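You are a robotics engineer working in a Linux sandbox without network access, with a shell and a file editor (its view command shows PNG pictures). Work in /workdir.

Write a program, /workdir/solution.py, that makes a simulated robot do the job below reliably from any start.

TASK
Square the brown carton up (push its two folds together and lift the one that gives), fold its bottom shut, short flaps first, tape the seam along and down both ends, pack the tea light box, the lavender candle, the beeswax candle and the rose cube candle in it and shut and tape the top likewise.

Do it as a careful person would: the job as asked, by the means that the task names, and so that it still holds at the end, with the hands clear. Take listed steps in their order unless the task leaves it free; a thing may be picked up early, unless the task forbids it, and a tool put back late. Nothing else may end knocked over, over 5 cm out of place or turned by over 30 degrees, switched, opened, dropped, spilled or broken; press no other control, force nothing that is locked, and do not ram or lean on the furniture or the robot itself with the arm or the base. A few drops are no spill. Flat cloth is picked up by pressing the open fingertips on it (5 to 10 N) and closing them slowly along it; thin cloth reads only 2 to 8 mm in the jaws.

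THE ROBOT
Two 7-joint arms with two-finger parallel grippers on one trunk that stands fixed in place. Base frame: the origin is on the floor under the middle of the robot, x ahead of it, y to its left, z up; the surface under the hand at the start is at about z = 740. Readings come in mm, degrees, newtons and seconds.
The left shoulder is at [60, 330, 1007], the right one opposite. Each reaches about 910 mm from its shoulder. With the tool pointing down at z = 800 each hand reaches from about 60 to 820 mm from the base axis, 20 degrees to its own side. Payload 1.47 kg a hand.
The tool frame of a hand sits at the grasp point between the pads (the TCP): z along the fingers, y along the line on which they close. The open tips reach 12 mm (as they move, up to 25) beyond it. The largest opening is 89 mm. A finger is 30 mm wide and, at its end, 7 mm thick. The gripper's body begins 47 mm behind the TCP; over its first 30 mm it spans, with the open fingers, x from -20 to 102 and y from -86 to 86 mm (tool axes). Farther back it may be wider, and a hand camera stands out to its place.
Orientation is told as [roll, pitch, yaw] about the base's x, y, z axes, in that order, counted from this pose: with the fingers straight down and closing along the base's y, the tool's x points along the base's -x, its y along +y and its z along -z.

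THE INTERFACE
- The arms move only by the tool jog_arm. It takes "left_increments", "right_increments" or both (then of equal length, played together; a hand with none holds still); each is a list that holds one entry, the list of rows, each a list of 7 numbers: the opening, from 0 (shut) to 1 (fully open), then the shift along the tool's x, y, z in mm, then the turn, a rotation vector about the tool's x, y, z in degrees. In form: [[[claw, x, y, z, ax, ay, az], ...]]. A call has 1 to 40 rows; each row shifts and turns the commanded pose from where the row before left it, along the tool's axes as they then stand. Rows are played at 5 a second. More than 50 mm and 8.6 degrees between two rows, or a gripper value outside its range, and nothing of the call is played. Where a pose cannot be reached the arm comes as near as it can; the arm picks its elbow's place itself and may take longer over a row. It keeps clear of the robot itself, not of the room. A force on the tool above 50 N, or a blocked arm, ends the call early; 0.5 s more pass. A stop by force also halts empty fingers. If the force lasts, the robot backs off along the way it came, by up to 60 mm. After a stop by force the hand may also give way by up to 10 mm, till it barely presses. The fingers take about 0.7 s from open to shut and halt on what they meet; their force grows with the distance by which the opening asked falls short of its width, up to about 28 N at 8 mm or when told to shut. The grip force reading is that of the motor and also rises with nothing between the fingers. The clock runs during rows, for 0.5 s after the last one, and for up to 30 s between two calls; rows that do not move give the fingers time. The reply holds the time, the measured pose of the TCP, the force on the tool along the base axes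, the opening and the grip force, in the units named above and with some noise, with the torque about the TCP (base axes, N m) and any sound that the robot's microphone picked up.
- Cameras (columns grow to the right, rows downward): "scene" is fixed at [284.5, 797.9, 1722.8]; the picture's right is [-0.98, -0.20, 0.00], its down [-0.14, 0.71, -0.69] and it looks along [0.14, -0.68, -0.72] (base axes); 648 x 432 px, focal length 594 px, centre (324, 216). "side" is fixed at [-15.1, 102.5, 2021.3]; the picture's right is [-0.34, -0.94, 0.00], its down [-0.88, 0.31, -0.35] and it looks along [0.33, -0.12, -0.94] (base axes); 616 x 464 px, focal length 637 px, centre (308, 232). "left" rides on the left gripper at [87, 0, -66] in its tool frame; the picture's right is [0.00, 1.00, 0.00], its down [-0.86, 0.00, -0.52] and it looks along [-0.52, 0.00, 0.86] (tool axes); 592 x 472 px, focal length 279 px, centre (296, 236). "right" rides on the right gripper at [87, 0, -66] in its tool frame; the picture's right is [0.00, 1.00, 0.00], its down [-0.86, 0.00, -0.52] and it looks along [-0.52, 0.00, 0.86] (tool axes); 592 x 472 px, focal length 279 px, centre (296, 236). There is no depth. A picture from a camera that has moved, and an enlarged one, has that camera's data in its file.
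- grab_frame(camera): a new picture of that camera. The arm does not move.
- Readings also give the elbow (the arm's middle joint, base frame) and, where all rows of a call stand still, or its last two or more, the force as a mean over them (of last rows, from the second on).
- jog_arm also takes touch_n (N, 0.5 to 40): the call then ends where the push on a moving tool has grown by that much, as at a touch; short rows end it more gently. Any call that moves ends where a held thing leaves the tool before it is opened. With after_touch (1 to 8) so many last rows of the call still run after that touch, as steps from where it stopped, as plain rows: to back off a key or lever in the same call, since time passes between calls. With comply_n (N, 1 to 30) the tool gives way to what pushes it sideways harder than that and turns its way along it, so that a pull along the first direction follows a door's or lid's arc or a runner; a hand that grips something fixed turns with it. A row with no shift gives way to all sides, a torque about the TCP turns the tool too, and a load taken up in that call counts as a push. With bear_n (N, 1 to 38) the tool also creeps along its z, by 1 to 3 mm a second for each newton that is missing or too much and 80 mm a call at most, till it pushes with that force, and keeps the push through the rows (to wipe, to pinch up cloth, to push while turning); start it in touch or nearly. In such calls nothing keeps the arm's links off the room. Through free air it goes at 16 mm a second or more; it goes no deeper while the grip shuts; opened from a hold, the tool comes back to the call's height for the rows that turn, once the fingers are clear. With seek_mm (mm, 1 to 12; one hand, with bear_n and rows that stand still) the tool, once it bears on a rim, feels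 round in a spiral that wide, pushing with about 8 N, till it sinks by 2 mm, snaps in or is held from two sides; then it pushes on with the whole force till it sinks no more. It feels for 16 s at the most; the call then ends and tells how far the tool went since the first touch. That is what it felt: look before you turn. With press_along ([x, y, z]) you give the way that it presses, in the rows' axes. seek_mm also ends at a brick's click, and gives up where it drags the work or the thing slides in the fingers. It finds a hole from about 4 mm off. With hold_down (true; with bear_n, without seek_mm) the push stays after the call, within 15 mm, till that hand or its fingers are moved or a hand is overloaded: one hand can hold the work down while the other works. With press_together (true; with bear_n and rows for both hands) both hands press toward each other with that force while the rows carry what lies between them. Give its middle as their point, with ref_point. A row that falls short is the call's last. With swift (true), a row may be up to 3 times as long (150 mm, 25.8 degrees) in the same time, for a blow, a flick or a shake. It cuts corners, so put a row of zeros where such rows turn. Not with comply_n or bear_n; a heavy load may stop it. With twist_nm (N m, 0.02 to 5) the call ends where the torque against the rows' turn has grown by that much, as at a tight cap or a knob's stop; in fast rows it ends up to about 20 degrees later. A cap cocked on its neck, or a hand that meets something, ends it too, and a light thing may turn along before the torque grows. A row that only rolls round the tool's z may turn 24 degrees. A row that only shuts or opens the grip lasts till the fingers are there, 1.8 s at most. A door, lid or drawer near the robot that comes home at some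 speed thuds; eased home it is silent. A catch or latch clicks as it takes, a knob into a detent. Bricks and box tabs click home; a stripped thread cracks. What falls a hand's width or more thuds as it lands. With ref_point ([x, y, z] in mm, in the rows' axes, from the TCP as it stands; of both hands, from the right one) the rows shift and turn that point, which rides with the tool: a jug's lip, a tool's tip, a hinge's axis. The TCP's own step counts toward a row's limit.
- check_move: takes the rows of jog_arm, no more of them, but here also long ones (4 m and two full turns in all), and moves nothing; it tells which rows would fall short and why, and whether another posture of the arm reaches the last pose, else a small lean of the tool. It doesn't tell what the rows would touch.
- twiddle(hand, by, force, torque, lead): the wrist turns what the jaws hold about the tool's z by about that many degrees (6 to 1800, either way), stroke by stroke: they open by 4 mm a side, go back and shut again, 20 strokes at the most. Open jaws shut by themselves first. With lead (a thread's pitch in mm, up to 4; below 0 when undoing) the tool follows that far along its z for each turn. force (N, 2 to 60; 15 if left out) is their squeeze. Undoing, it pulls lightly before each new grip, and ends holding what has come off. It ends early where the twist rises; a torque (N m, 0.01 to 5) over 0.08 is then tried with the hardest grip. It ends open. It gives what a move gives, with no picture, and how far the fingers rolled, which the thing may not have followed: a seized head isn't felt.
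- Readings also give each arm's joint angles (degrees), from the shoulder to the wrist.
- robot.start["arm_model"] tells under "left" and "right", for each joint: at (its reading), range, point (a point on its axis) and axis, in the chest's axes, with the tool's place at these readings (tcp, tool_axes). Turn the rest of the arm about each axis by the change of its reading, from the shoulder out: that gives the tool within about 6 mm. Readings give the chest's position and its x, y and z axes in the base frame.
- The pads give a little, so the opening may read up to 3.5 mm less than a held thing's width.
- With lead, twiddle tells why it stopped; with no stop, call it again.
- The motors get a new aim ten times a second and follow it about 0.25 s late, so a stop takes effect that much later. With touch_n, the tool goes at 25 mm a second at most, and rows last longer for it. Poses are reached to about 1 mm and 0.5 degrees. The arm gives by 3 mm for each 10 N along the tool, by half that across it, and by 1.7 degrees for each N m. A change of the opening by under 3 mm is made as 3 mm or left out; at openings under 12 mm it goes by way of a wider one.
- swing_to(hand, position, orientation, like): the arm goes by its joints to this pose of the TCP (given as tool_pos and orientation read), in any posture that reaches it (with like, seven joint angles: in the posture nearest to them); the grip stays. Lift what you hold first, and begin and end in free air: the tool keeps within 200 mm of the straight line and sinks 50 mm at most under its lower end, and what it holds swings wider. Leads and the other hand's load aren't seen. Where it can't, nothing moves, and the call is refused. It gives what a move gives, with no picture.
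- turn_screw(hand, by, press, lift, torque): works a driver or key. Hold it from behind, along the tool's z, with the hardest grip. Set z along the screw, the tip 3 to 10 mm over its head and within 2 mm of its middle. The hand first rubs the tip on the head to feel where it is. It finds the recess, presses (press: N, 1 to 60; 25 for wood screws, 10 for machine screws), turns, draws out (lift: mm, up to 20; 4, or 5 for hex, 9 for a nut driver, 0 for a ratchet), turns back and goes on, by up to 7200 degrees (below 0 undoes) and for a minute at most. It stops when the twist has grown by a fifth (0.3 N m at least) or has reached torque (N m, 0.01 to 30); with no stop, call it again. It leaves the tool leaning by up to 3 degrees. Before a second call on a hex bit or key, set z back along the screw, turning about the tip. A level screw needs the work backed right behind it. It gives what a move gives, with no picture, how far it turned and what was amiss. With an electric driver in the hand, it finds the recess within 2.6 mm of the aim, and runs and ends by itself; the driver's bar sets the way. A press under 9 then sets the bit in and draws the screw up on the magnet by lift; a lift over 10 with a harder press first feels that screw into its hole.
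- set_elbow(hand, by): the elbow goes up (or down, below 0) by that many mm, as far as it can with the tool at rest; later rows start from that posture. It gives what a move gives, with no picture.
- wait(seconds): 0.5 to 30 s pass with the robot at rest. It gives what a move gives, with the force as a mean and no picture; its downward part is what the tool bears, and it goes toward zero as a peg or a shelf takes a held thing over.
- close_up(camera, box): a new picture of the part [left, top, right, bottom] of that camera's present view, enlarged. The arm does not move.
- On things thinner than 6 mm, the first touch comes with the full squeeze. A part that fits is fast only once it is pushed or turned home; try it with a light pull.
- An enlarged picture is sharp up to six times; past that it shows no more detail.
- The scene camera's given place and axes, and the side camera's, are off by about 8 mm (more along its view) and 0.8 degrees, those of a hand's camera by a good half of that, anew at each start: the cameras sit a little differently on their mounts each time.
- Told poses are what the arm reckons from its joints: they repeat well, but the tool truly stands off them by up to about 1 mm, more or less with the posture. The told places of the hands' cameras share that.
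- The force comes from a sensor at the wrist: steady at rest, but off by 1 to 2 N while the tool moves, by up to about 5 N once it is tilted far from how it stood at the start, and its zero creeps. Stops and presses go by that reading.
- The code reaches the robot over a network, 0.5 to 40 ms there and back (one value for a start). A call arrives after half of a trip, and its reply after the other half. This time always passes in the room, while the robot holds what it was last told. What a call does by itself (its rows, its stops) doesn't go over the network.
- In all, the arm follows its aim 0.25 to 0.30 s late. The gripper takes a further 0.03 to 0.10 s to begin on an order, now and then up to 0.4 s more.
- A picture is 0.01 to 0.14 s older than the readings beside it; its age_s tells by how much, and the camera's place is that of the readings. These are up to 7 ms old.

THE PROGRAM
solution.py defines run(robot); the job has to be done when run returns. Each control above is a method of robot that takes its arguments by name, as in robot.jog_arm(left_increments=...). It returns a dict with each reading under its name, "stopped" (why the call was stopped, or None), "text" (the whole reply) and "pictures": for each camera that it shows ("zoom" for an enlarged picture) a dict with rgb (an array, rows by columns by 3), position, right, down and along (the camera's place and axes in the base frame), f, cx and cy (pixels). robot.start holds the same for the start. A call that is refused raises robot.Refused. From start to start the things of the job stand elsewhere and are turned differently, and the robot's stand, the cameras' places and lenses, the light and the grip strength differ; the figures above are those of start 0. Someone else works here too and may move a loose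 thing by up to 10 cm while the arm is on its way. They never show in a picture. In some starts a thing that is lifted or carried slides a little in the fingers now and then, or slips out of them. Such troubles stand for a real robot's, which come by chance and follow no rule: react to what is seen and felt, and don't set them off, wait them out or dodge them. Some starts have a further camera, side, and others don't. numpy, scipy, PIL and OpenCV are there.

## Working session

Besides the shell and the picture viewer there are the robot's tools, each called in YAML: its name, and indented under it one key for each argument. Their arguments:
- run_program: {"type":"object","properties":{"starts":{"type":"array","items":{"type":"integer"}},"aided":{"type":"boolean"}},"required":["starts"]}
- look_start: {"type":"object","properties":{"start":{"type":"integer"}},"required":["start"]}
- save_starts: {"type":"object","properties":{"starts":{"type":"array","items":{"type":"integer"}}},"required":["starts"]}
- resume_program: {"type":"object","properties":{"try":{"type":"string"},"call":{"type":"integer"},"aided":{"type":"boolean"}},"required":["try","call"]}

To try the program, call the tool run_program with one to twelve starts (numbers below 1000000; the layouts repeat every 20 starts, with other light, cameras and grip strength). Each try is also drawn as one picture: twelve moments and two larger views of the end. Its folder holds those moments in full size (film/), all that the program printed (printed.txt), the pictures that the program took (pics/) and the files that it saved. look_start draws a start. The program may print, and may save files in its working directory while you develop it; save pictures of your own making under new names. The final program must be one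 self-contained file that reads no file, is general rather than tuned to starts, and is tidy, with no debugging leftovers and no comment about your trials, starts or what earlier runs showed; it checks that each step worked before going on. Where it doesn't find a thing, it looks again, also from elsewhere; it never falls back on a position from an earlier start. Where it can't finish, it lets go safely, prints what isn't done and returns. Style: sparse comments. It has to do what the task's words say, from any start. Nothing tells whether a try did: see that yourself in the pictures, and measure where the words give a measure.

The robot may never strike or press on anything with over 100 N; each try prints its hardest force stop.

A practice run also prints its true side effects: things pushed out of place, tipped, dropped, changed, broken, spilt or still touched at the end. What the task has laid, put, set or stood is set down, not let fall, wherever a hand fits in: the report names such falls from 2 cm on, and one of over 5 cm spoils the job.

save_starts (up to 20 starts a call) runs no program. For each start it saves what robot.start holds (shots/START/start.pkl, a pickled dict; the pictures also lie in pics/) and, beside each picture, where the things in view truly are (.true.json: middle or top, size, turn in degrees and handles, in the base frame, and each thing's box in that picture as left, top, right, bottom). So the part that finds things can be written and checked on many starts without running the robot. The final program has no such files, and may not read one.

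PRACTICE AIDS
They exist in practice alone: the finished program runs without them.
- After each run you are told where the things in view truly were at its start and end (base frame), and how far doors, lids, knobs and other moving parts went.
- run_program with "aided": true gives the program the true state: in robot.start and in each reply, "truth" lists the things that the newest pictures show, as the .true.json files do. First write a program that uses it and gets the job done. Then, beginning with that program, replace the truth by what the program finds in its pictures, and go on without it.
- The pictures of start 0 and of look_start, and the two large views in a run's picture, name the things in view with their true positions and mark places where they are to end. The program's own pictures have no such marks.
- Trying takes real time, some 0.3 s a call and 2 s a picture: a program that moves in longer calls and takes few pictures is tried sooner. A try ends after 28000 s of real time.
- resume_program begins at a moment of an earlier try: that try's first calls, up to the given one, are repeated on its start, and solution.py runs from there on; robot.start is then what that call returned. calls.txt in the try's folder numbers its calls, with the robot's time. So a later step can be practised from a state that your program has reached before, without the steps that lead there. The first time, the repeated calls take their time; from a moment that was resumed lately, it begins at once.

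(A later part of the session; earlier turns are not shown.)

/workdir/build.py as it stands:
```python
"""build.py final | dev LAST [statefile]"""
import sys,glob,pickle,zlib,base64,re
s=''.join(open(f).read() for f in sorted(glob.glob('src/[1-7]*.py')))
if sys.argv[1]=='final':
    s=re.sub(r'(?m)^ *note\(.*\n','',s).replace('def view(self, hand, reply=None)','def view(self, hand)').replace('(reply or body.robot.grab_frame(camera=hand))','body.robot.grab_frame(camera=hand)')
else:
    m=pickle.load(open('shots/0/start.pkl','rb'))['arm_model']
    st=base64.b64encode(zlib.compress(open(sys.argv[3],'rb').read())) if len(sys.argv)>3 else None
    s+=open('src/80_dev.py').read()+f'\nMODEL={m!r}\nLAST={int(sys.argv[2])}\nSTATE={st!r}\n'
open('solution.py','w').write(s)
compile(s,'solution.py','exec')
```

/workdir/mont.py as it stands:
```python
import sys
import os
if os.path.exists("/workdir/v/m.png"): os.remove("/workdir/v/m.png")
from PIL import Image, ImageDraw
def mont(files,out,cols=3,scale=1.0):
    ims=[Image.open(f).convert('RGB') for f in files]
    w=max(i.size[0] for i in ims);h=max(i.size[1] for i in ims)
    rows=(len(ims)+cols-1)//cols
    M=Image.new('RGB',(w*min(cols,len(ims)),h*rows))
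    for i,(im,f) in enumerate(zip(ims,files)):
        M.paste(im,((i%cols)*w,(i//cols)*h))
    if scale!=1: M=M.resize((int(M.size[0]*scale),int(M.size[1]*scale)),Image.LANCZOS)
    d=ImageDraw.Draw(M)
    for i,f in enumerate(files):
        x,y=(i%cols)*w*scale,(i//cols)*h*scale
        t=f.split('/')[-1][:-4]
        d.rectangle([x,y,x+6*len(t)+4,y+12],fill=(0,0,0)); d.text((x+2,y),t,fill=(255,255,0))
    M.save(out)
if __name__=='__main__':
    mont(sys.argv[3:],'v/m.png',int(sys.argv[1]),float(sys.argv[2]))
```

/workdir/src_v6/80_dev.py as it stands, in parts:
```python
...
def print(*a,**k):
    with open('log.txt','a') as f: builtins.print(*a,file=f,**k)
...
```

View /workdir/runs/068_start3012/film.png

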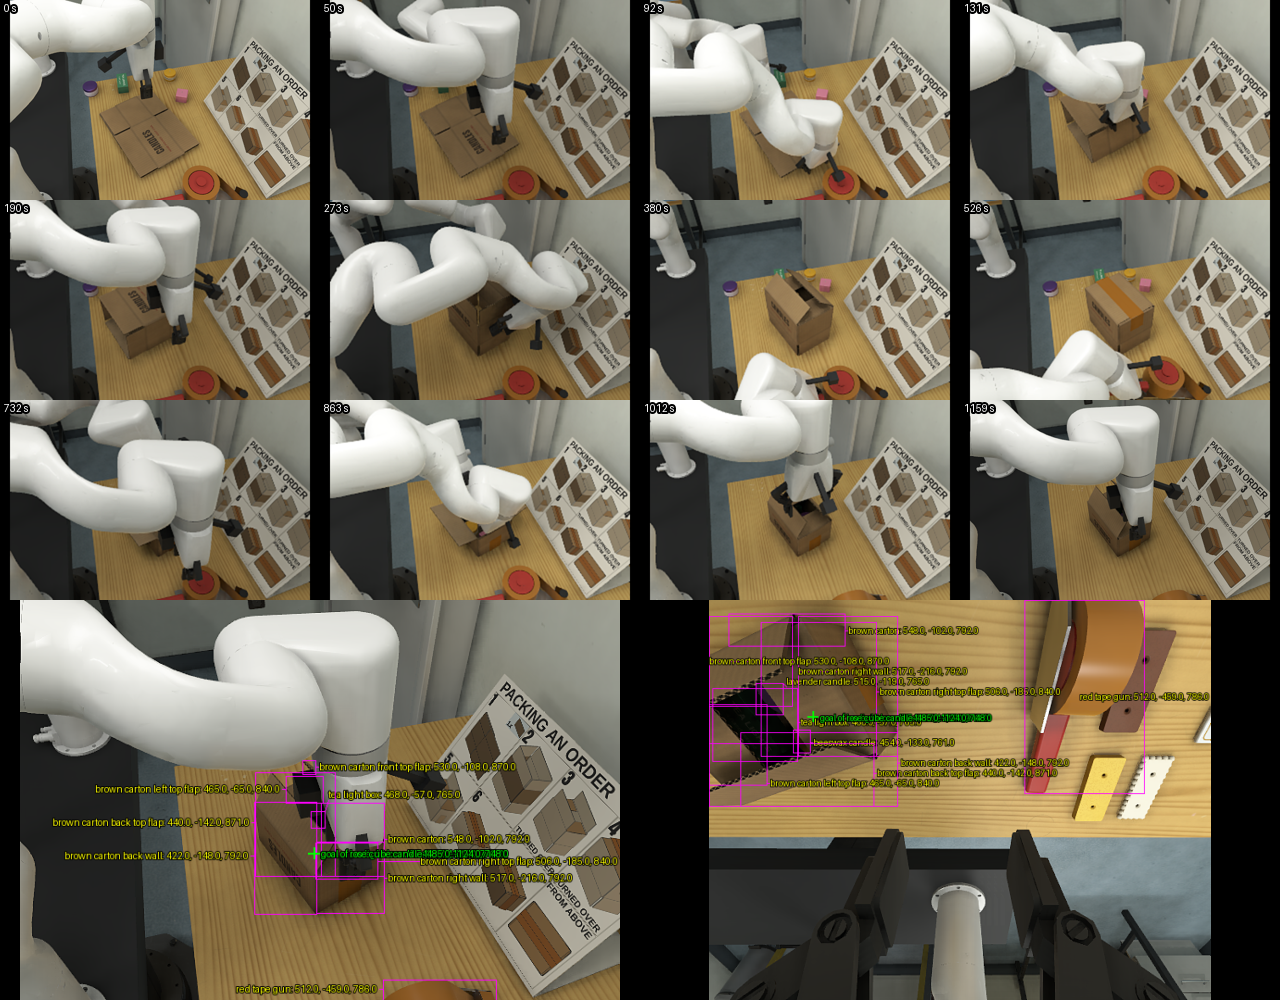

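```bash
cd /workdir; ls runs/068_start3012 | head; sed -n 462,500p runs/068_start3012/calls.txt | tr '\n' ';'; echo; ls runs/068_start3012/pics | grep png | tail -56 | tr '\n' ' '; cat sj.py; cat src/80_dev.py
```

```text
calls.txt
film
film.png
pics
printed.txt
solution.py
462 949.7 s jog_arm;463 951.9 s jog_arm;464 953.1 s jog_arm;465 954.1 s wait;466 955.7 s jog_arm;467 957.0 s jog_arm;468 959.0 s jog_arm;469 961.3 s swing_to;470 962.4 s wait;471 965.3 s jog_arm;472 965.4 s grab_frame;473 965.4 s grab_frame;474 969.4 s jog_arm;475 969.5 s grab_frame;476 969.5 s grab_frame;477 972.1 s jog_arm;478 972.2 s grab_frame;479 972.2 s grab_frame;480 975.0 s jog_arm;481 975.1 s grab_frame;482 975.2 s grab_frame;483 984.7 s jog_arm;484 985.8 s swing_to;485 986.8 s wait;486 988.9 s swing_to;487 989.9 s wait;488 993.9 s jog_arm;489 993.9 s grab_frame;490 995.4 s jog_arm;491 999.1 s jog_arm;492 1000.8 s swing_to;493 1001.9 s wait;494 1004.8 s jog_arm;495 1004.9 s grab_frame;496 1004.9 s grab_frame;497 1008.9 s jog_arm;498 1009.0 s grab_frame;499 1009.0 s grab_frame;500 1011.6 s jog_arm;
460_left.png 468_left.png 473_left.png 474_right.png 484_left.png 485_right.png 490_left.png 491_right.png 502_left.png 503_right.png 510_right.png 525_left.png 526_right.png 528_left.png 529_right.png 531_left.png 532_right.png 534_left.png 535_right.png 542_right.png 548_left.png 549_right.png 551_left.png 552_right.png 555_left.png 556_right.png 558_left.png 559_right.png 566_right.png 576_left.png 577_right.png 579_left.png 580_right.png 582_left.png 583_right.png 585_left.png 586_right.png 594_right.png 600_left.png 601_right.png 603_left.png 604_right.png 606_left.png 607_right.png 609_left.png 610_right.png 617_right.png 624_left.png 625_right.png 627_left.png 628_right.png 630_left.png 631_right.png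 633_left.png 634_right.png 641_right.png import pickle,sys,glob,numpy as np
np.set_printoptions(precision=0,suppress=True,linewidth=220)
def show(run,a,b,h,n):
    with open(glob.glob(f'runs/{run}/jogs.pkl')[0],'rb') as f:
        while True:
            try: c,name,k,r,st=pickle.load(f)
            except EOFError: break
            if a<r['time']<b:
                g=[x for x in r.get('truth',[]) if n in x['name']]
                print(c,f"{r['time']:.1f}",name[:4],[s for s in st if s not in('push','drive','play')][-2:],np.array(r[h+'_tool_pos']),np.array(r[h+'_wrist_force']),r[h+'_opening'],r[h+'_gripper_force'],(np.array(g[0]['centre']),g[0]['yaw'],g[0]['tilt']) if g else '',(r['stopped'] or '')[15:60],r.get('heard') or '')
show(sys.argv[1],float(sys.argv[2]),float(sys.argv[3]),sys.argv[4],sys.argv[5])


# ---------------------------------------------------------------- DEV
import pickle,builtins,time,zlib,base64,traceback
from PIL import Image
np.set_printoptions(precision=1, suppress=True, linewidth=260)
class D: T={}; fresh=set(); calls=0; t=0.0; job=None; n=0; said={}; t0=time.time()
def print(*a,**k):
    with open('log.txt','a') as f: builtins.print(*a,file=f,**k)
def note(text,show=True):
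    if show: print(f'{D.t:4.0f}',text)
NAMES={'tea':'tea light box','lavender':'lavender candle','beeswax':'beeswax candle','rose':'rose cube candle','gun':'red tape gun','carton':'brown carton'}
class Spy:
    def __init__(s,robot):
        s.r=robot; s.Refused=robot.Refused; s.start=dict(robot.start); s.start.setdefault('arm_model',MODEL); s.see(s.start)
    def see(s,rep):
        D.t=rep.get('time',D.t)
        if 'truth' not in rep: return
        new={t['name']:t for t in rep['truth']}
        for k,n in NAMES.items():
            if n in new and n in D.T and D.job:
                d=np.linalg.norm(vec(*new[n]['centre'])-D.T[n]['centre']); j=D.job
                if d>14 and not (j.held and j.taken.name==k) and not (k=='carton' and any(f.name in('handle','square') for f in traceback.extract_stack()) and not any(f.name=='gather' for f in traceback.extract_stack())):
                    r=rep if 'time' in rep else j.body.last
                    note(f"!!JUMP {k} {d:.0f} {D.T[n]['centre']}->{new[n]['centre']} yaw {D.T[n]['yaw']}->{new[n]['yaw']} fresh={n in D.fresh} call {D.calls} dist {[(int(np.linalg.norm(vec(*q[h+'_tool_pos'])-D.T[n]['centre']))) for q in (j.body.last,r) for h in HANDS]} {[f.name for f in traceback.extract_stack()][-9:-4]}")
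        D.T.update(new); D.fresh=set(new)
    def __getattr__(s,name):
        def call(**k):
            D.calls+=1; rep=getattr(s.r,name)(**k); s.see(rep); st=rep.get('stopped')
            for l in rep['text'].splitlines():
                if 'out of reach' in l: note('REACH '+l[:170])
            if 'time' in rep:
                with open('jogs.pkl','ab') as f: pickle.dump((D.calls,name,k,{a:b for a,b in rep.items() if a not in('pictures','text')},[f.name for f in traceback.extract_stack() if hasattr(Job,f.name)]),f)
            if st and 'as was asked' not in st: note(f'STOP {name} {st[:120]}','left the tool' not in st or D.job.held)
            h=set(re.findall(r'\w+',rep.get('heard') or ''))-{'rip','snap'}
            if h: note(f'HEARD {h}')
            return rep
        return call
def true_thing(x):
    t=D.T.get(NAMES[x.name])
    if not t: return None
    y=x.but(p=t['centre'],yaw=t['yaw'])
    if x.name=='gun': y.place(y.at(-93.3,-16.8),y.yaw)
    if x.name=='carton':
        y.place(y.p,x.yaw+x.twist(y)); y.place(y.p-y.axes@x.solids()[0].middle,y.yaw)
    return y
def error(x):
    y=true_thing(x)
    if y is None: return f'at {x.p[:2].round()} {x.yaw:.0f}'
    return f"err {(x.p-y.p)[:2]} {y.twist(x):.1f}"+('' if NAMES[x.name] in D.fresh else ' stale')+(f" tilt {D.T[NAMES[x.name]]['tilt']}" if x.name!='carton' and D.T[NAMES[x.name]]['tilt']>2 else '')
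def state(flaps=False):
    s=''
    if 'brown carton' in D.T:
        c=D.T['brown carton']; s+=f"C{[int(v) for v in c['centre']]} y{c['yaw']:.0f} t{c['tilt']} "
    for n,v in sorted(D.T.items()):
        if n.startswith('brown carton ') and 'now' in v and n in D.fresh:
            w=n.split()[2:]
            if (w[1]==D.job.box.upper_end() and flaps) or (w[1]=='wall' and (not flaps or abs(v['now']-90)>2)): s+=w[0][0].upper()+w[1][0]+f"={v['now']:.0f} "
    return s
def gun_true(j):
    if 'red tape gun' not in D.fresh: return ''
    g=D.T['red tape gun']; p,R=j.body.pose('right'); at,A=j.gun_grip; G=R@A.T
    return f"resid {G.T@(vec(*g['centre'])-p)+at-(93.3,16.8,29)} {[G.T@(vec(*h)-p)+at-(0,0,29) for h in g.get('handles',[])]}"
_view=Eyes.view
def _saved(self,hand):
    rep=self.body.robot.grab_frame(camera=hand); v=_view(self,hand,rep); D.n+=1; b=self.body; j=D.job
    pic=dict(rep['pictures'][hand]); where=[f.name for f in traceback.extract_stack() if hasattr(Job,f.name) and f.name!='attempt']
    name=f"v{D.n:03d}_{where[0]}_{where[-1]}_{hand}" if where else f'v{D.n:03d}_{hand}'
    Image.fromarray(pic.pop('rgb')).save(name+'.png')
    with open('views.pkl','ab') as f: pickle.dump(dict(name=name,hand=hand,pic=pic,poses=[(*b.pose(h),b.opening(h)) for h in HANDS],mount=self.mount[hand],wood=self.wood[hand],T=dict(D.T),fresh=D.fresh,box=dict(vars(j.box)),t=D.t),f)
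    return v
Eyes.view=_saved
def freeze(j,k):
    st=dict(k=k,box=vars(j.box),loose={n:vars(t) for n,t in j.loose.items()},station=vars(j.station),gun_place=vars(j.gun_place),
            maps={n:m.astype(np.int16) for n,m in j.table.maps.items()},mount=j.eyes.mount,wood=j.eyes.wood,calls=D.calls,ends=j.ends,packed=j.packed,bed=vars(j.bed))
    pickle.dump(st,open(f'state{k}.pkl','wb'))
def thaw(j,st):
    vars(j.box).update(st['box']); j.station=j.box.but(**st['station']); j.gun_place=j.loose['gun'].but(**st['gun_place'])
    j.loose={n:j.loose[n].but(**v) for n,v in st['loose'].items()}; j.table=Table.__new__(Table); j.table.maps=st['maps']
    j.eyes.mount,j.eyes.wood=st['mount'],st['wood']; D.calls=st['calls']; j.ends=st.get('ends',1); j.packed=st.get('packed',[-70*j.ends,64*j.ends,0,0][:5-len(j.loose)]); j.bed=j.box.but(**st['bed']); j.taken=j.loose['gun'] if st.get('slipped') else None; return st['k']
def run(robot):
    j=D.job=Job(Spy(robot)); first=thaw(j,pickle.loads(zlib.decompress(base64.b64decode(STATE)))) if STATE else 0
    try:
        if not STATE:
            j.take_stock(); freeze(j,0); note(f'station {j.station.p[:2]} box {j.box.p[:2]} {j.box.yaw:.0f}')
        if j.taken: j.take_stock()
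        for k,(name,step) in list(enumerate(j.steps()))[first:LAST+1]:
            fresh=j.looked is j.body.last; j.body.wait()
            if fresh: j.looked=j.body.last
            freeze(j,k); note(f'#### {k} {name} (call {D.calls}, real {time.time()-D.t0:.0f})')
            if not j.attempt(step):
                j.give_up(); note(f'GAVE UP {name}'); builtins.print('GAVE UP',name); break
        else: j.park(*HANDS)
    except Exception as e:
        note(f'CRASH {e!r} {[(f.name,f.lineno) for f in traceback.extract_tb(e.__traceback__)]}'); builtins.print('CRASH')
    j.body.wait(); note(f'END {state(True)} real {time.time()-D.t0:.0f} cpu {time.process_time():.0f}')
```

View /workdir/runs/068_start3017/film.png

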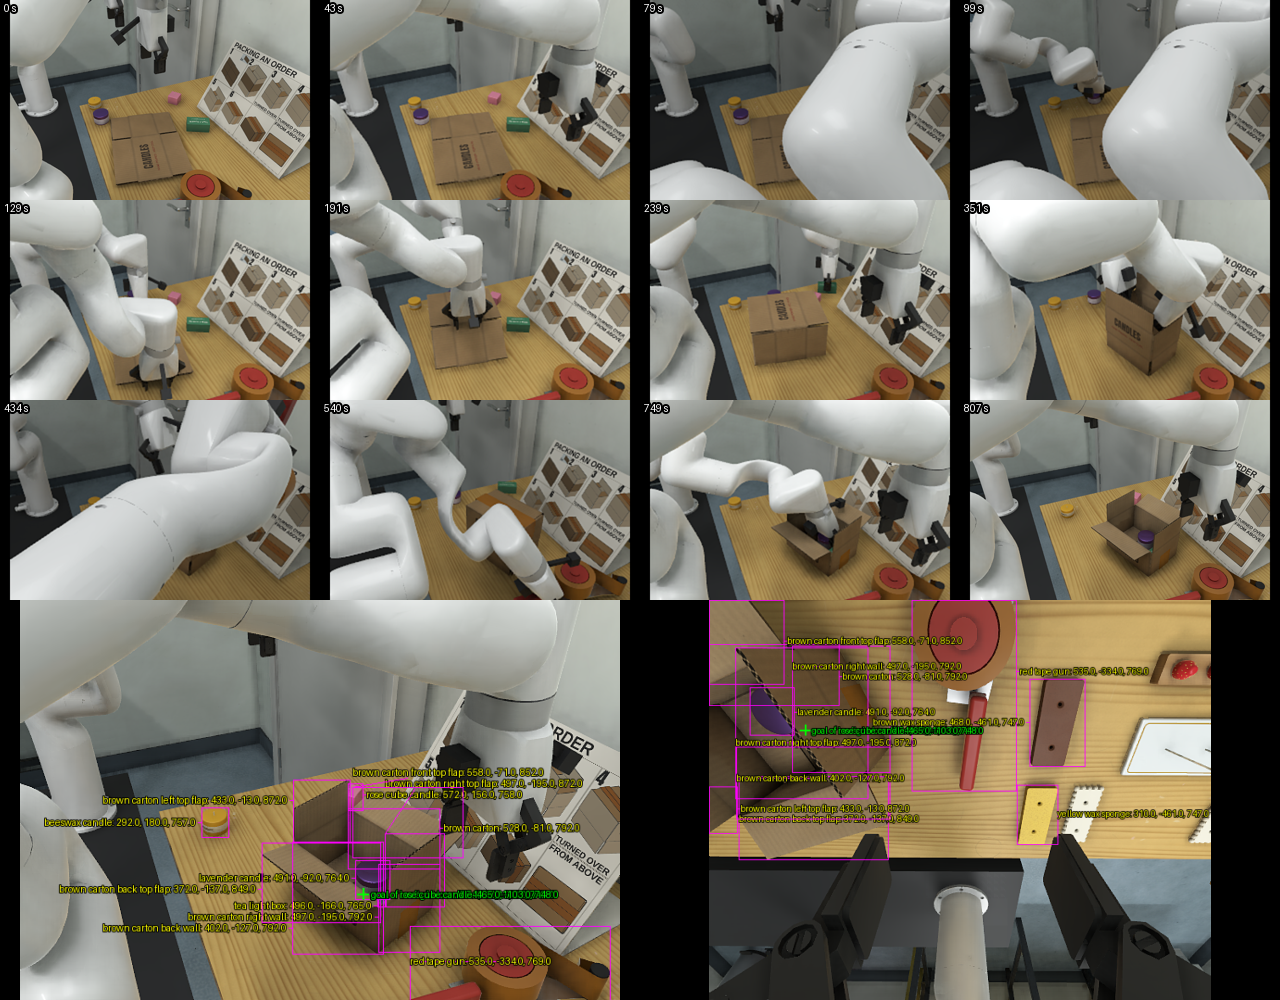

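```bash
cd /workdir && cat > solution.py <<'E'
def run(robot):
    print(robot.start["text"][:1500])
E
python3 mont.py 3 0.75 runs/068_start3012/pics/{510_right,526_right,529_right,532_right,535_right,542_right}.png; sed -n 452,470p runs/068_start3012/calls.txt | tr '\n' ';'
```

```text
452 934.8 s jog_arm;453 936.3 s swing_to;454 937.4 s wait;455 939.2 s swing_to;456 940.2 s wait;457 942.6 s jog_arm;458 942.7 s grab_frame;459 944.1 s jog_arm;460 945.1 s wait;461 947.7 s jog_arm;462 949.7 s jog_arm;463 951.9 s jog_arm;464 953.1 s jog_arm;465 954.1 s wait;466 955.7 s jog_arm;467 957.0 s jog_arm;468 959.0 s jog_arm;469 961.3 s swing_to;470 962.4 s wait;
```

resume_program:
  try: "068_start3017"
  call: 395

```text
start 3017: the program ran to its end; ended at 780 s after 0 calls; force stops 0; side effects: none; picture: runs/069_start3017/film.png
truly, at the start (base frame, mm): brown carton middle [385.0, 28.0, 742.0], turned -102.0 degrees; tea light box middle [573.0, -32.0, 758.0], turned 152.0 degrees; brown carton inside top [341.0, 38.0, 808.0], turned -102.0 degrees; lavender candle middle [260.0, 151.0, 760.0], turned 150.0 degrees; beeswax candle middle [258.0, 250.0, 757.0], turned -64.0 degrees; rose cube candle middle [572.0, 156.0, 758.0], turned -141.0 degrees; brown carton back wall middle [357.0, -99.0, 750.0], turned to 178.0 degrees (shut 90.0, open 0.0); brown carton back top flap middle [439.0, -117.0, 750.0], turned to 0.0 degrees (shut 90.0, open 0.0); brown carton right wall middle [351.0, -128.0, 744.0], turned to 2.0 degrees (shut 90.0, open 0.0); brown carton left wall middle [391.0, 58.0, 748.0], turned to 2.0 degrees (shut 90.0, open 0.0); brown carton back bottom flap middle [275.0, -81.0, 750.0], turned to 0.0 degrees (shut 90.0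, open 0.0); brown carton right top flap middle [429.0, -145.0, 744.0], turned to -0.0 degrees (shut 90.0, open 0.0); brown carton front top flap middle [467.0, 10.0, 742.0], turned to 0.0 degrees (shut 90.0, open 0.0); brown carton left top flap middle [469.0, 41.0, 748.0], turned to 0.0 degrees (shut 90.0, open 0.0); brown carton right bottom flap middle [273.0, -111.0, 744.0], turned to -0.0 degrees (shut 90.0, open 0.0); brown carton front bottom flap middle [303.0, 46.0, 742.0], turned to 0.0 degrees (shut 90.0, open 0.0)
truly, at the end (base frame, mm): brown carton middle [528.0, -81.0, 792.0], turned -71.0 degrees; tea light box middle [496.0, -166.0, 765.0], turned -161.0 degrees; brown carton inside top [465.0, -103.0, 748.0], turned -71.0 degrees; lavender candle middle [491.0, -92.0, 764.0], turned 138.0 degrees; beeswax candle middle [291.0, 182.0, 757.0], turned -65.0 degrees; rose cube candle middle [572.0, 156.0, 758.0], turned -141.0 degrees; brown carton left wall middle [433.0, -13.0, 792.0], turned to 89.4 degrees (shut 90.0, open 0.0); brown carton left top flap middle [433.0, -13.0, 872.0], turned to 0.0 degrees (shut 90.0, open 0.0); brown carton left bottom flap middle [444.0, -44.0, 746.0], turned to 89.9 degrees (shut 90.0, open 0.0); room door lever middle [813.0, 511.0, 1021.0], turned to -0.0 degrees (shut 0.0, open 40.0); brown carton back wall middle [402.0, -127.0, 792.0], turned to 90.6 degrees (shut 90.0, open 0.0); brown carton back bottom flap middle [434.0, -116.0, 742.0], turned to 90.3 degrees (shut 90.0, open 0.0); brown carton back top flap middle [372.0, -137.0, 849.0], turned to -78.9 degrees (shut 90.0, open 0.0); brown carton front bottom flap middle [497.0, -92.0, 742.0], turned to 90.3 degrees (shut 90.0, open 0.0); brown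 carton front top flap middle [558.0, -71.0, 852.0], turned to -73.7 degrees (shut 90.0, open 0.0)
truly, parts that move: brown carton back wall turns from 90 (shut) to 0 (open) degrees: 178 at the start, 46.6 to 178 on the way, 90.6 at the end; brown carton back top flap turns from 90 (shut) to 0 (open) degrees: 0 at the start, -132.3 to 3.3 on the way, -78.9 at the end; brown carton right wall turns from 90 (shut) to 0 (open) degrees: 2 at the start, 2 to 133.4 on the way, 89.4 at the end; brown carton left wall turns from 90 (shut) to 0 (open) degrees: 2 at the start, 2 to 133.4 on the way, 89.4 at the end; brown carton back bottom flap turns from 90 (shut) to 0 (open) degrees: 0 at the start, 0 to 90.4 on the way, 90.3 at the end; brown carton right top flap turns from 90 (shut) to 0 (open) degrees: -0 at the start, -0 to -0 on the way, 0 at the end; brown carton front top flap turns from 90 (shut) to 0 (open) degrees: 0 at the start, -124.1 to 1.8 on the way, -73.7 at the end; brown carton left top flap turns from 90 (shut) to 0 (open) degrees: 0 at the start, 0 to 0 on the way, 0 at the end
time: 780.5
left_tool_pos: [469.7, 376.9, 1032.5]
left_orientation: [-0.4, -0.2, -179.7]
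left_wrist_force: [0.0, -0.7, -0.3]
left_wrist_torque: [0.11, 0.03, 0.03]
left_opening: 66.0
left_gripper_force: 0.1
left_joint angles: [-78.9, -29.8, 59.2, 118.3, 25.2, 79.2, -28.1]
left_elbow: [80.9, 201.0, 1275.0]
left hand out of reach, approached as far as the arm can: row 6 (row 6: the arm would meet the other arm; short by 10.0 mm and 0.0 degrees)
right_tool_pos: [258.5, 249.3, 779.8]
right_orientation: [0.0, 4.0, -150.3]
right_wrist_force: [0.0, 0.1, 0.0]
right_wrist_torque: [-0.01, -0.02, -0.02]
right_opening: 74.8
right_gripper_force: 0.1
right_joint angles: [-62.3, -61.5, 117.0, 91.5, 58.4, 61.7, 10.6]
right_elbow: [-24.0, -70.0, 1126.0]
left joints allow a turn about the tool's z of: [0.0, -10.0]
chest position: [0.0, -0.2, 1007.1]
chest axes: [[1.0, 0.0, 0.0], [0.0, 1.0, 0.0], [0.0, 0.0, 1.0]]
```

View /workdir/v/m.png

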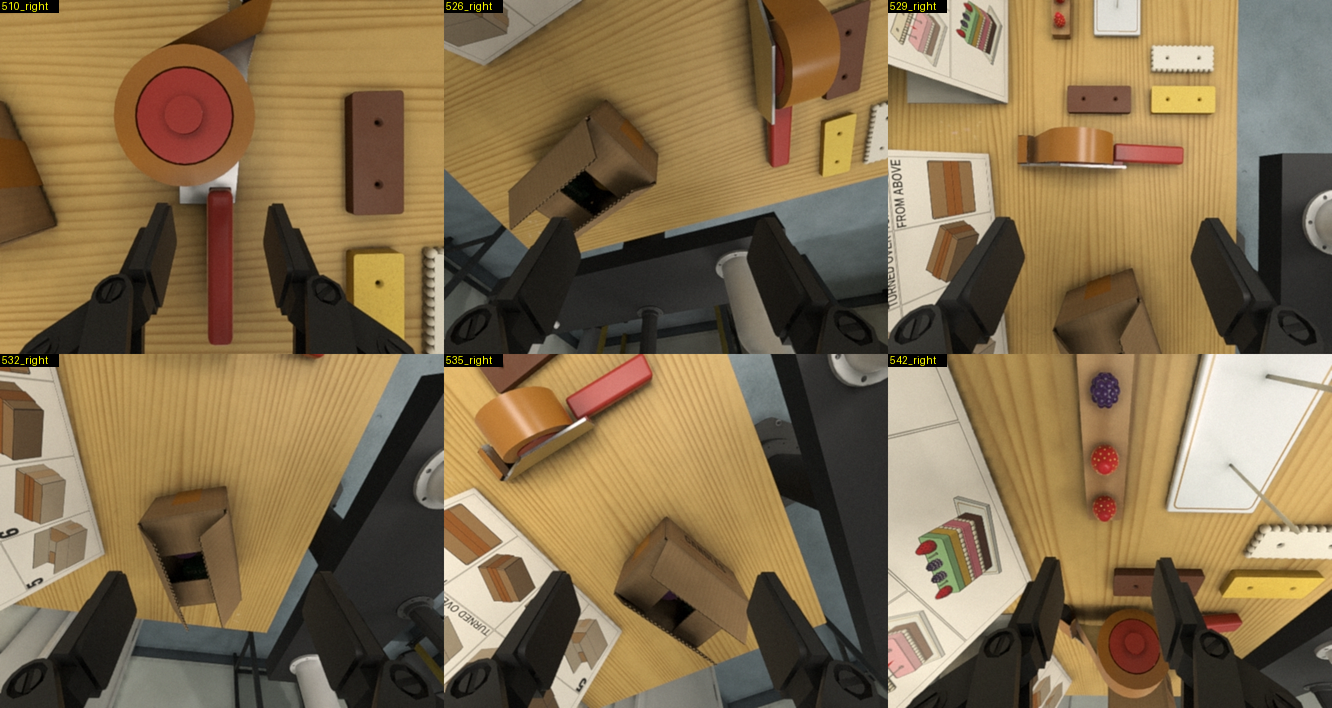

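```bash
cd /workdir; cat src/20_things.py; grep -l "gun has slipped" runs/*/log.txt runs/*/printed.txt
```

```text
# ---------------------------------------------------------------- things

CARD, LONG, SHORT, DEEP, FLAP = 3.5, 95.0, 65.0, 50.75, 65.3
GOODS = {"tea": (82, 42, 36), "rose": (43, 43, 34), "lavender": (57, 57, 38), "beeswax": (50, 50, 31)}
PERIOD = {"carton": 180, "gun": 360, "tea": 180, "rose": 90, "lavender": 0, "beeswax": 0}
HUB, ROLLER = vec(130, 27.7, 29), vec(235, -30, 29)
GUN_TILT, NOSE = 30, 247
GUN_GRIP = vec(48, 0, 29), leaning(X, -X, GUN_TILT)
GUN_BALLS = np.array([(-45, 0, 29, 22), (130, 29, 29, 62), (225, -20, 29, 38)], float)


def hand_balls(p, R, opening, load=()):
    """Middles and radii of balls that fill the hand and its load."""
    y, end = opening / 2, tip(opening)
    finger = np.array([(8, y + 3, end - 6, 7), (-8, y + 3, end - 6, 7), (0, y + 6, end - 28, 15),
                       (0, y + 19, end - 58, 15), (0, 41 + 0.7 * y, end - 77, 15), (3, 24, -76, 30), (0, 14, -125, 39)])
    balls = np.vstack([finger, finger * vec(1, -1, 1, 1), (-33, 0, -104, 27), (91, 0, -84, 21), (60, 0, -115, 15),
                       (0, 0, -190, 45), (0, 0, -260, 55), *load])
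    return p + balls[:, :3] @ R.T, balls[:, 3]


class Solid:
    """A cuboid or, if round, a cylinder about its third axis."""

    def __init__(self, middle, size, axes=np.eye(3), round=False):
        self.middle, self.half, self.axes, self.round = vec(*middle), vec(*size) / 2, axes, round
        ring = [level(a) for a in range(0, 360, 15)] if round else [(1, 1, 0), (-1, 1, 0), (-1, -1, 0), (1, -1, 0)]
        low, high = (self.middle + (ring + side * Z) * self.half @ axes.T for side in (-1, 1))
        self.corners = np.vstack([low, high])
        self.edges = [*zip(low, np.roll(low, 1, 0)), *zip(high, np.roll(high, 1, 0)), *([] if round else zip(low, high))]

    def distance(self, points, dimensions=3):
        local = np.abs((points - self.middle) @ self.axes)
        if self.round:
            local[..., 0], local[..., 1] = np.hypot(local[..., 0], local[..., 1]), 0
        return np.linalg.norm(np.maximum(local - self.half, 0)[..., :dimensions], axis=-1)

    def blocks(self, eye, points):
        faces = np.array([level(a) for a in range(0, 360, 15 if self.round else 90)] + [Z, -Z])
        normals = faces / (self.half - 0.6) @ self.axes.T
        near, far = normals @ (eye - self.middle) - 1, (points - self.middle) @ normals.T - 1
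        crossing = near / (near - far + 1e-9)
        return np.where(near > far, crossing, 0).max(1) < np.where(near <= far, crossing, 1).min(1)

    def scatter(self, count, margin):
        points = np.random.default_rng(1).uniform(-1, 1, (count, 3))
        points = points[np.hypot(*points.T[:2]) < (1 if self.round else 2)]
        return self.middle + points * (self.half + margin) @ self.axes.T


class Thing:
    """Something on the table, made of solids in its own axes u, v, z. An overturned gun's face is -1."""

    def __init__(self, name, p, yaw):
        self.name, self.colour, self.period, self.face = name, name, PERIOD[name], 1
        self.place(p, yaw)

    def place(self, p, yaw):
        self.p, self.yaw, self.axes = vec(p[0], p[1], TABLE), float(yaw), turn(Z, yaw)
        self.u, self.v = self.axes.T[:2]
        return self

    def but(self, **changes):
        other = copy.copy(self)
        vars(other).update(changes)
        return other.place(other.p, other.yaw)

    def adopt(self, other):
        return self.place(other.p, self.yaw + self.twist(other))

    def twist(self, other):
        return wrap(other.yaw - self.yaw, self.period) if self.period else 0.0

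    def apart(self, other):
        return np.linalg.norm(other.p - self.p) + abs(self.twist(other)) * (0.5 if self.name in GOODS else 2)

    def solids(self):
        if self.name == "gun":
            hub, roller = np.array([HUB, ROLLER]) * (1, self.face, 1)
            plate = [Solid((108, -12, 57), (106, 58, 2))] * (self.face < 0)
            return [Solid((7, 0, 29), (128, 20, 26)), Solid(hub, (108, 108, 48), round=True),
                    Solid(hub, (75, 75, 49), round=True), Solid(roller, (24, 24, 50), round=True), *plate]
        size = GOODS[self.name]
        return [Solid(Z * size[2] / 2, size, round=not self.period)]

    def coloured(self):
        """The parts that have the thing's own colour."""
        solids = self.solids()
        if self.face < 0:
            return [Solid((-13, 0, 29), (102, 20, 26)), Solid((129, -51, 52), (48, 18, 3))]
        return [solids[0], Solid(HUB + Z * 23, (75, 75, 3), round=True)] if self.name == "gun" else solids

    def bulk(self):
        neck = Solid((170, -14 * self.face, 29), (150, 40, 54), turn(Z, -12 * self.face))
        return self.solids() + [neck] * (self.name == "gun")

    def at(self, u, v, z=0.0):
        return self.p + self.u * u + self.v * v + Z * z

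    def local(self, points):
        return (points - self.p) @ self.axes

    def distance(self, points):
        return np.min([solid.distance(self.local(points)) for solid in self.bulk()], 0)

    def gap(self, points):
        """Level distance of points from the footprint."""
        return np.min([solid.distance(self.local(points), 2) for solid in self.bulk()], 0)

    def zone_gap(self, points, *zones):
        """Level distance of points from rectangles (middle and size) in the thing's axes."""
        return np.min([Solid((u, v, 0), (*size, 0)).distance(self.local(points), 2) for u, v, *size in zones], 0)

    def outline(self):
        points = [np.linspace(a, b, int(np.linalg.norm(b - a) / 20) + 1, endpoint=False)
                  for solid in self.bulk() for a, b in solid.edges[:len(solid.corners) // 2]]
        return self.p + np.vstack(points) @ self.axes.T


class Carton(Thing):
    """At pitch 0 it lies with its bottom toward -v. Flap angles count inward, long and short flaps in turn."""

    def __init__(self, p, yaw):
        super().__init__("carton", p, yaw)
        self.shear, self.pitch, self.bottom, self.top = 2.0, 0, (0, 0, 0, 0), (0, 0, 0, 0)

    def solids(self):
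        return carton_panels(self.shear, self.pitch, self.bottom, self.top)[:-1]

    def bulk(self):
        return carton_panels(self.shear, self.pitch, self.bottom, self.top)[-1:]

    def distance(self, points):
        return np.min([solid.distance(self.local(points)) for solid in self.solids()], 0)

    def contains(self, thing):
        return self.pitch == -270 and (np.abs(self.local(thing.p))[:2] < (LONG, SHORT)).all()

    def waist(self):
        return self.solids()[1].middle[2]

    def rim(self):
        return self.waist() + DEEP

    def height(self):
        return 2 * self.bulk()[0].half[2]

    def upper_end(self):
        return "bottom" if self.pitch == -90 else "top"

    def upper_flaps(self):
        return getattr(self, self.upper_end())


@functools.lru_cache(256)
def carton_panels(shear, pitch, bottom, top):
    """Four walls, four bottom flaps, four top flaps and the cuboid round them all."""
    slant, pitch, panels = X * cos(shear) + Z * sin(shear), turn(X, pitch), []
    walls = [(-slant * SHORT, X), (X * LONG, slant), (slant * SHORT, -X), (-X * LONG, -slant)]
    for end, angles in ((0, (0, 0, 0, 0)), (-1, bottom), (1, top)):
        for (middle, along), angle, short in zip(walls, angles, (0, 1, 0, 1)):
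            out, width, deep = np.cross(Y, along), 2 * (SHORT if short else LONG), DEEP - 4.2 * short
            up = Y * (end or 1) * cos(angle) - out * sin(angle)
            middle = middle + out * CARD / 2 + Y * end * deep + up * abs(end) * FLAP / 2
            size = (width - 8 * short, FLAP, CARD) if end else (width, 2 * deep, CARD)
            panels.append((pitch @ middle, size, pitch @ np.column_stack([along, up, np.cross(along, up)])))
    low, high = (np.array([middle + side * np.abs(axes) @ size / 2 for middle, size, axes in panels]) for side in (-1, 1))
    low, high = low.min(0), high.max(0)
    panels.append(((low + high) / 2, high - low, np.eye(3)))
    return [Solid(middle - Z * low[2], size, axes) for middle, size, axes in panels]
runs/058_start76/log.txt
runs/060_start1011/printed.txt
runs/062_start2007/printed.txt
runs/068_start3012/printed.txt
```

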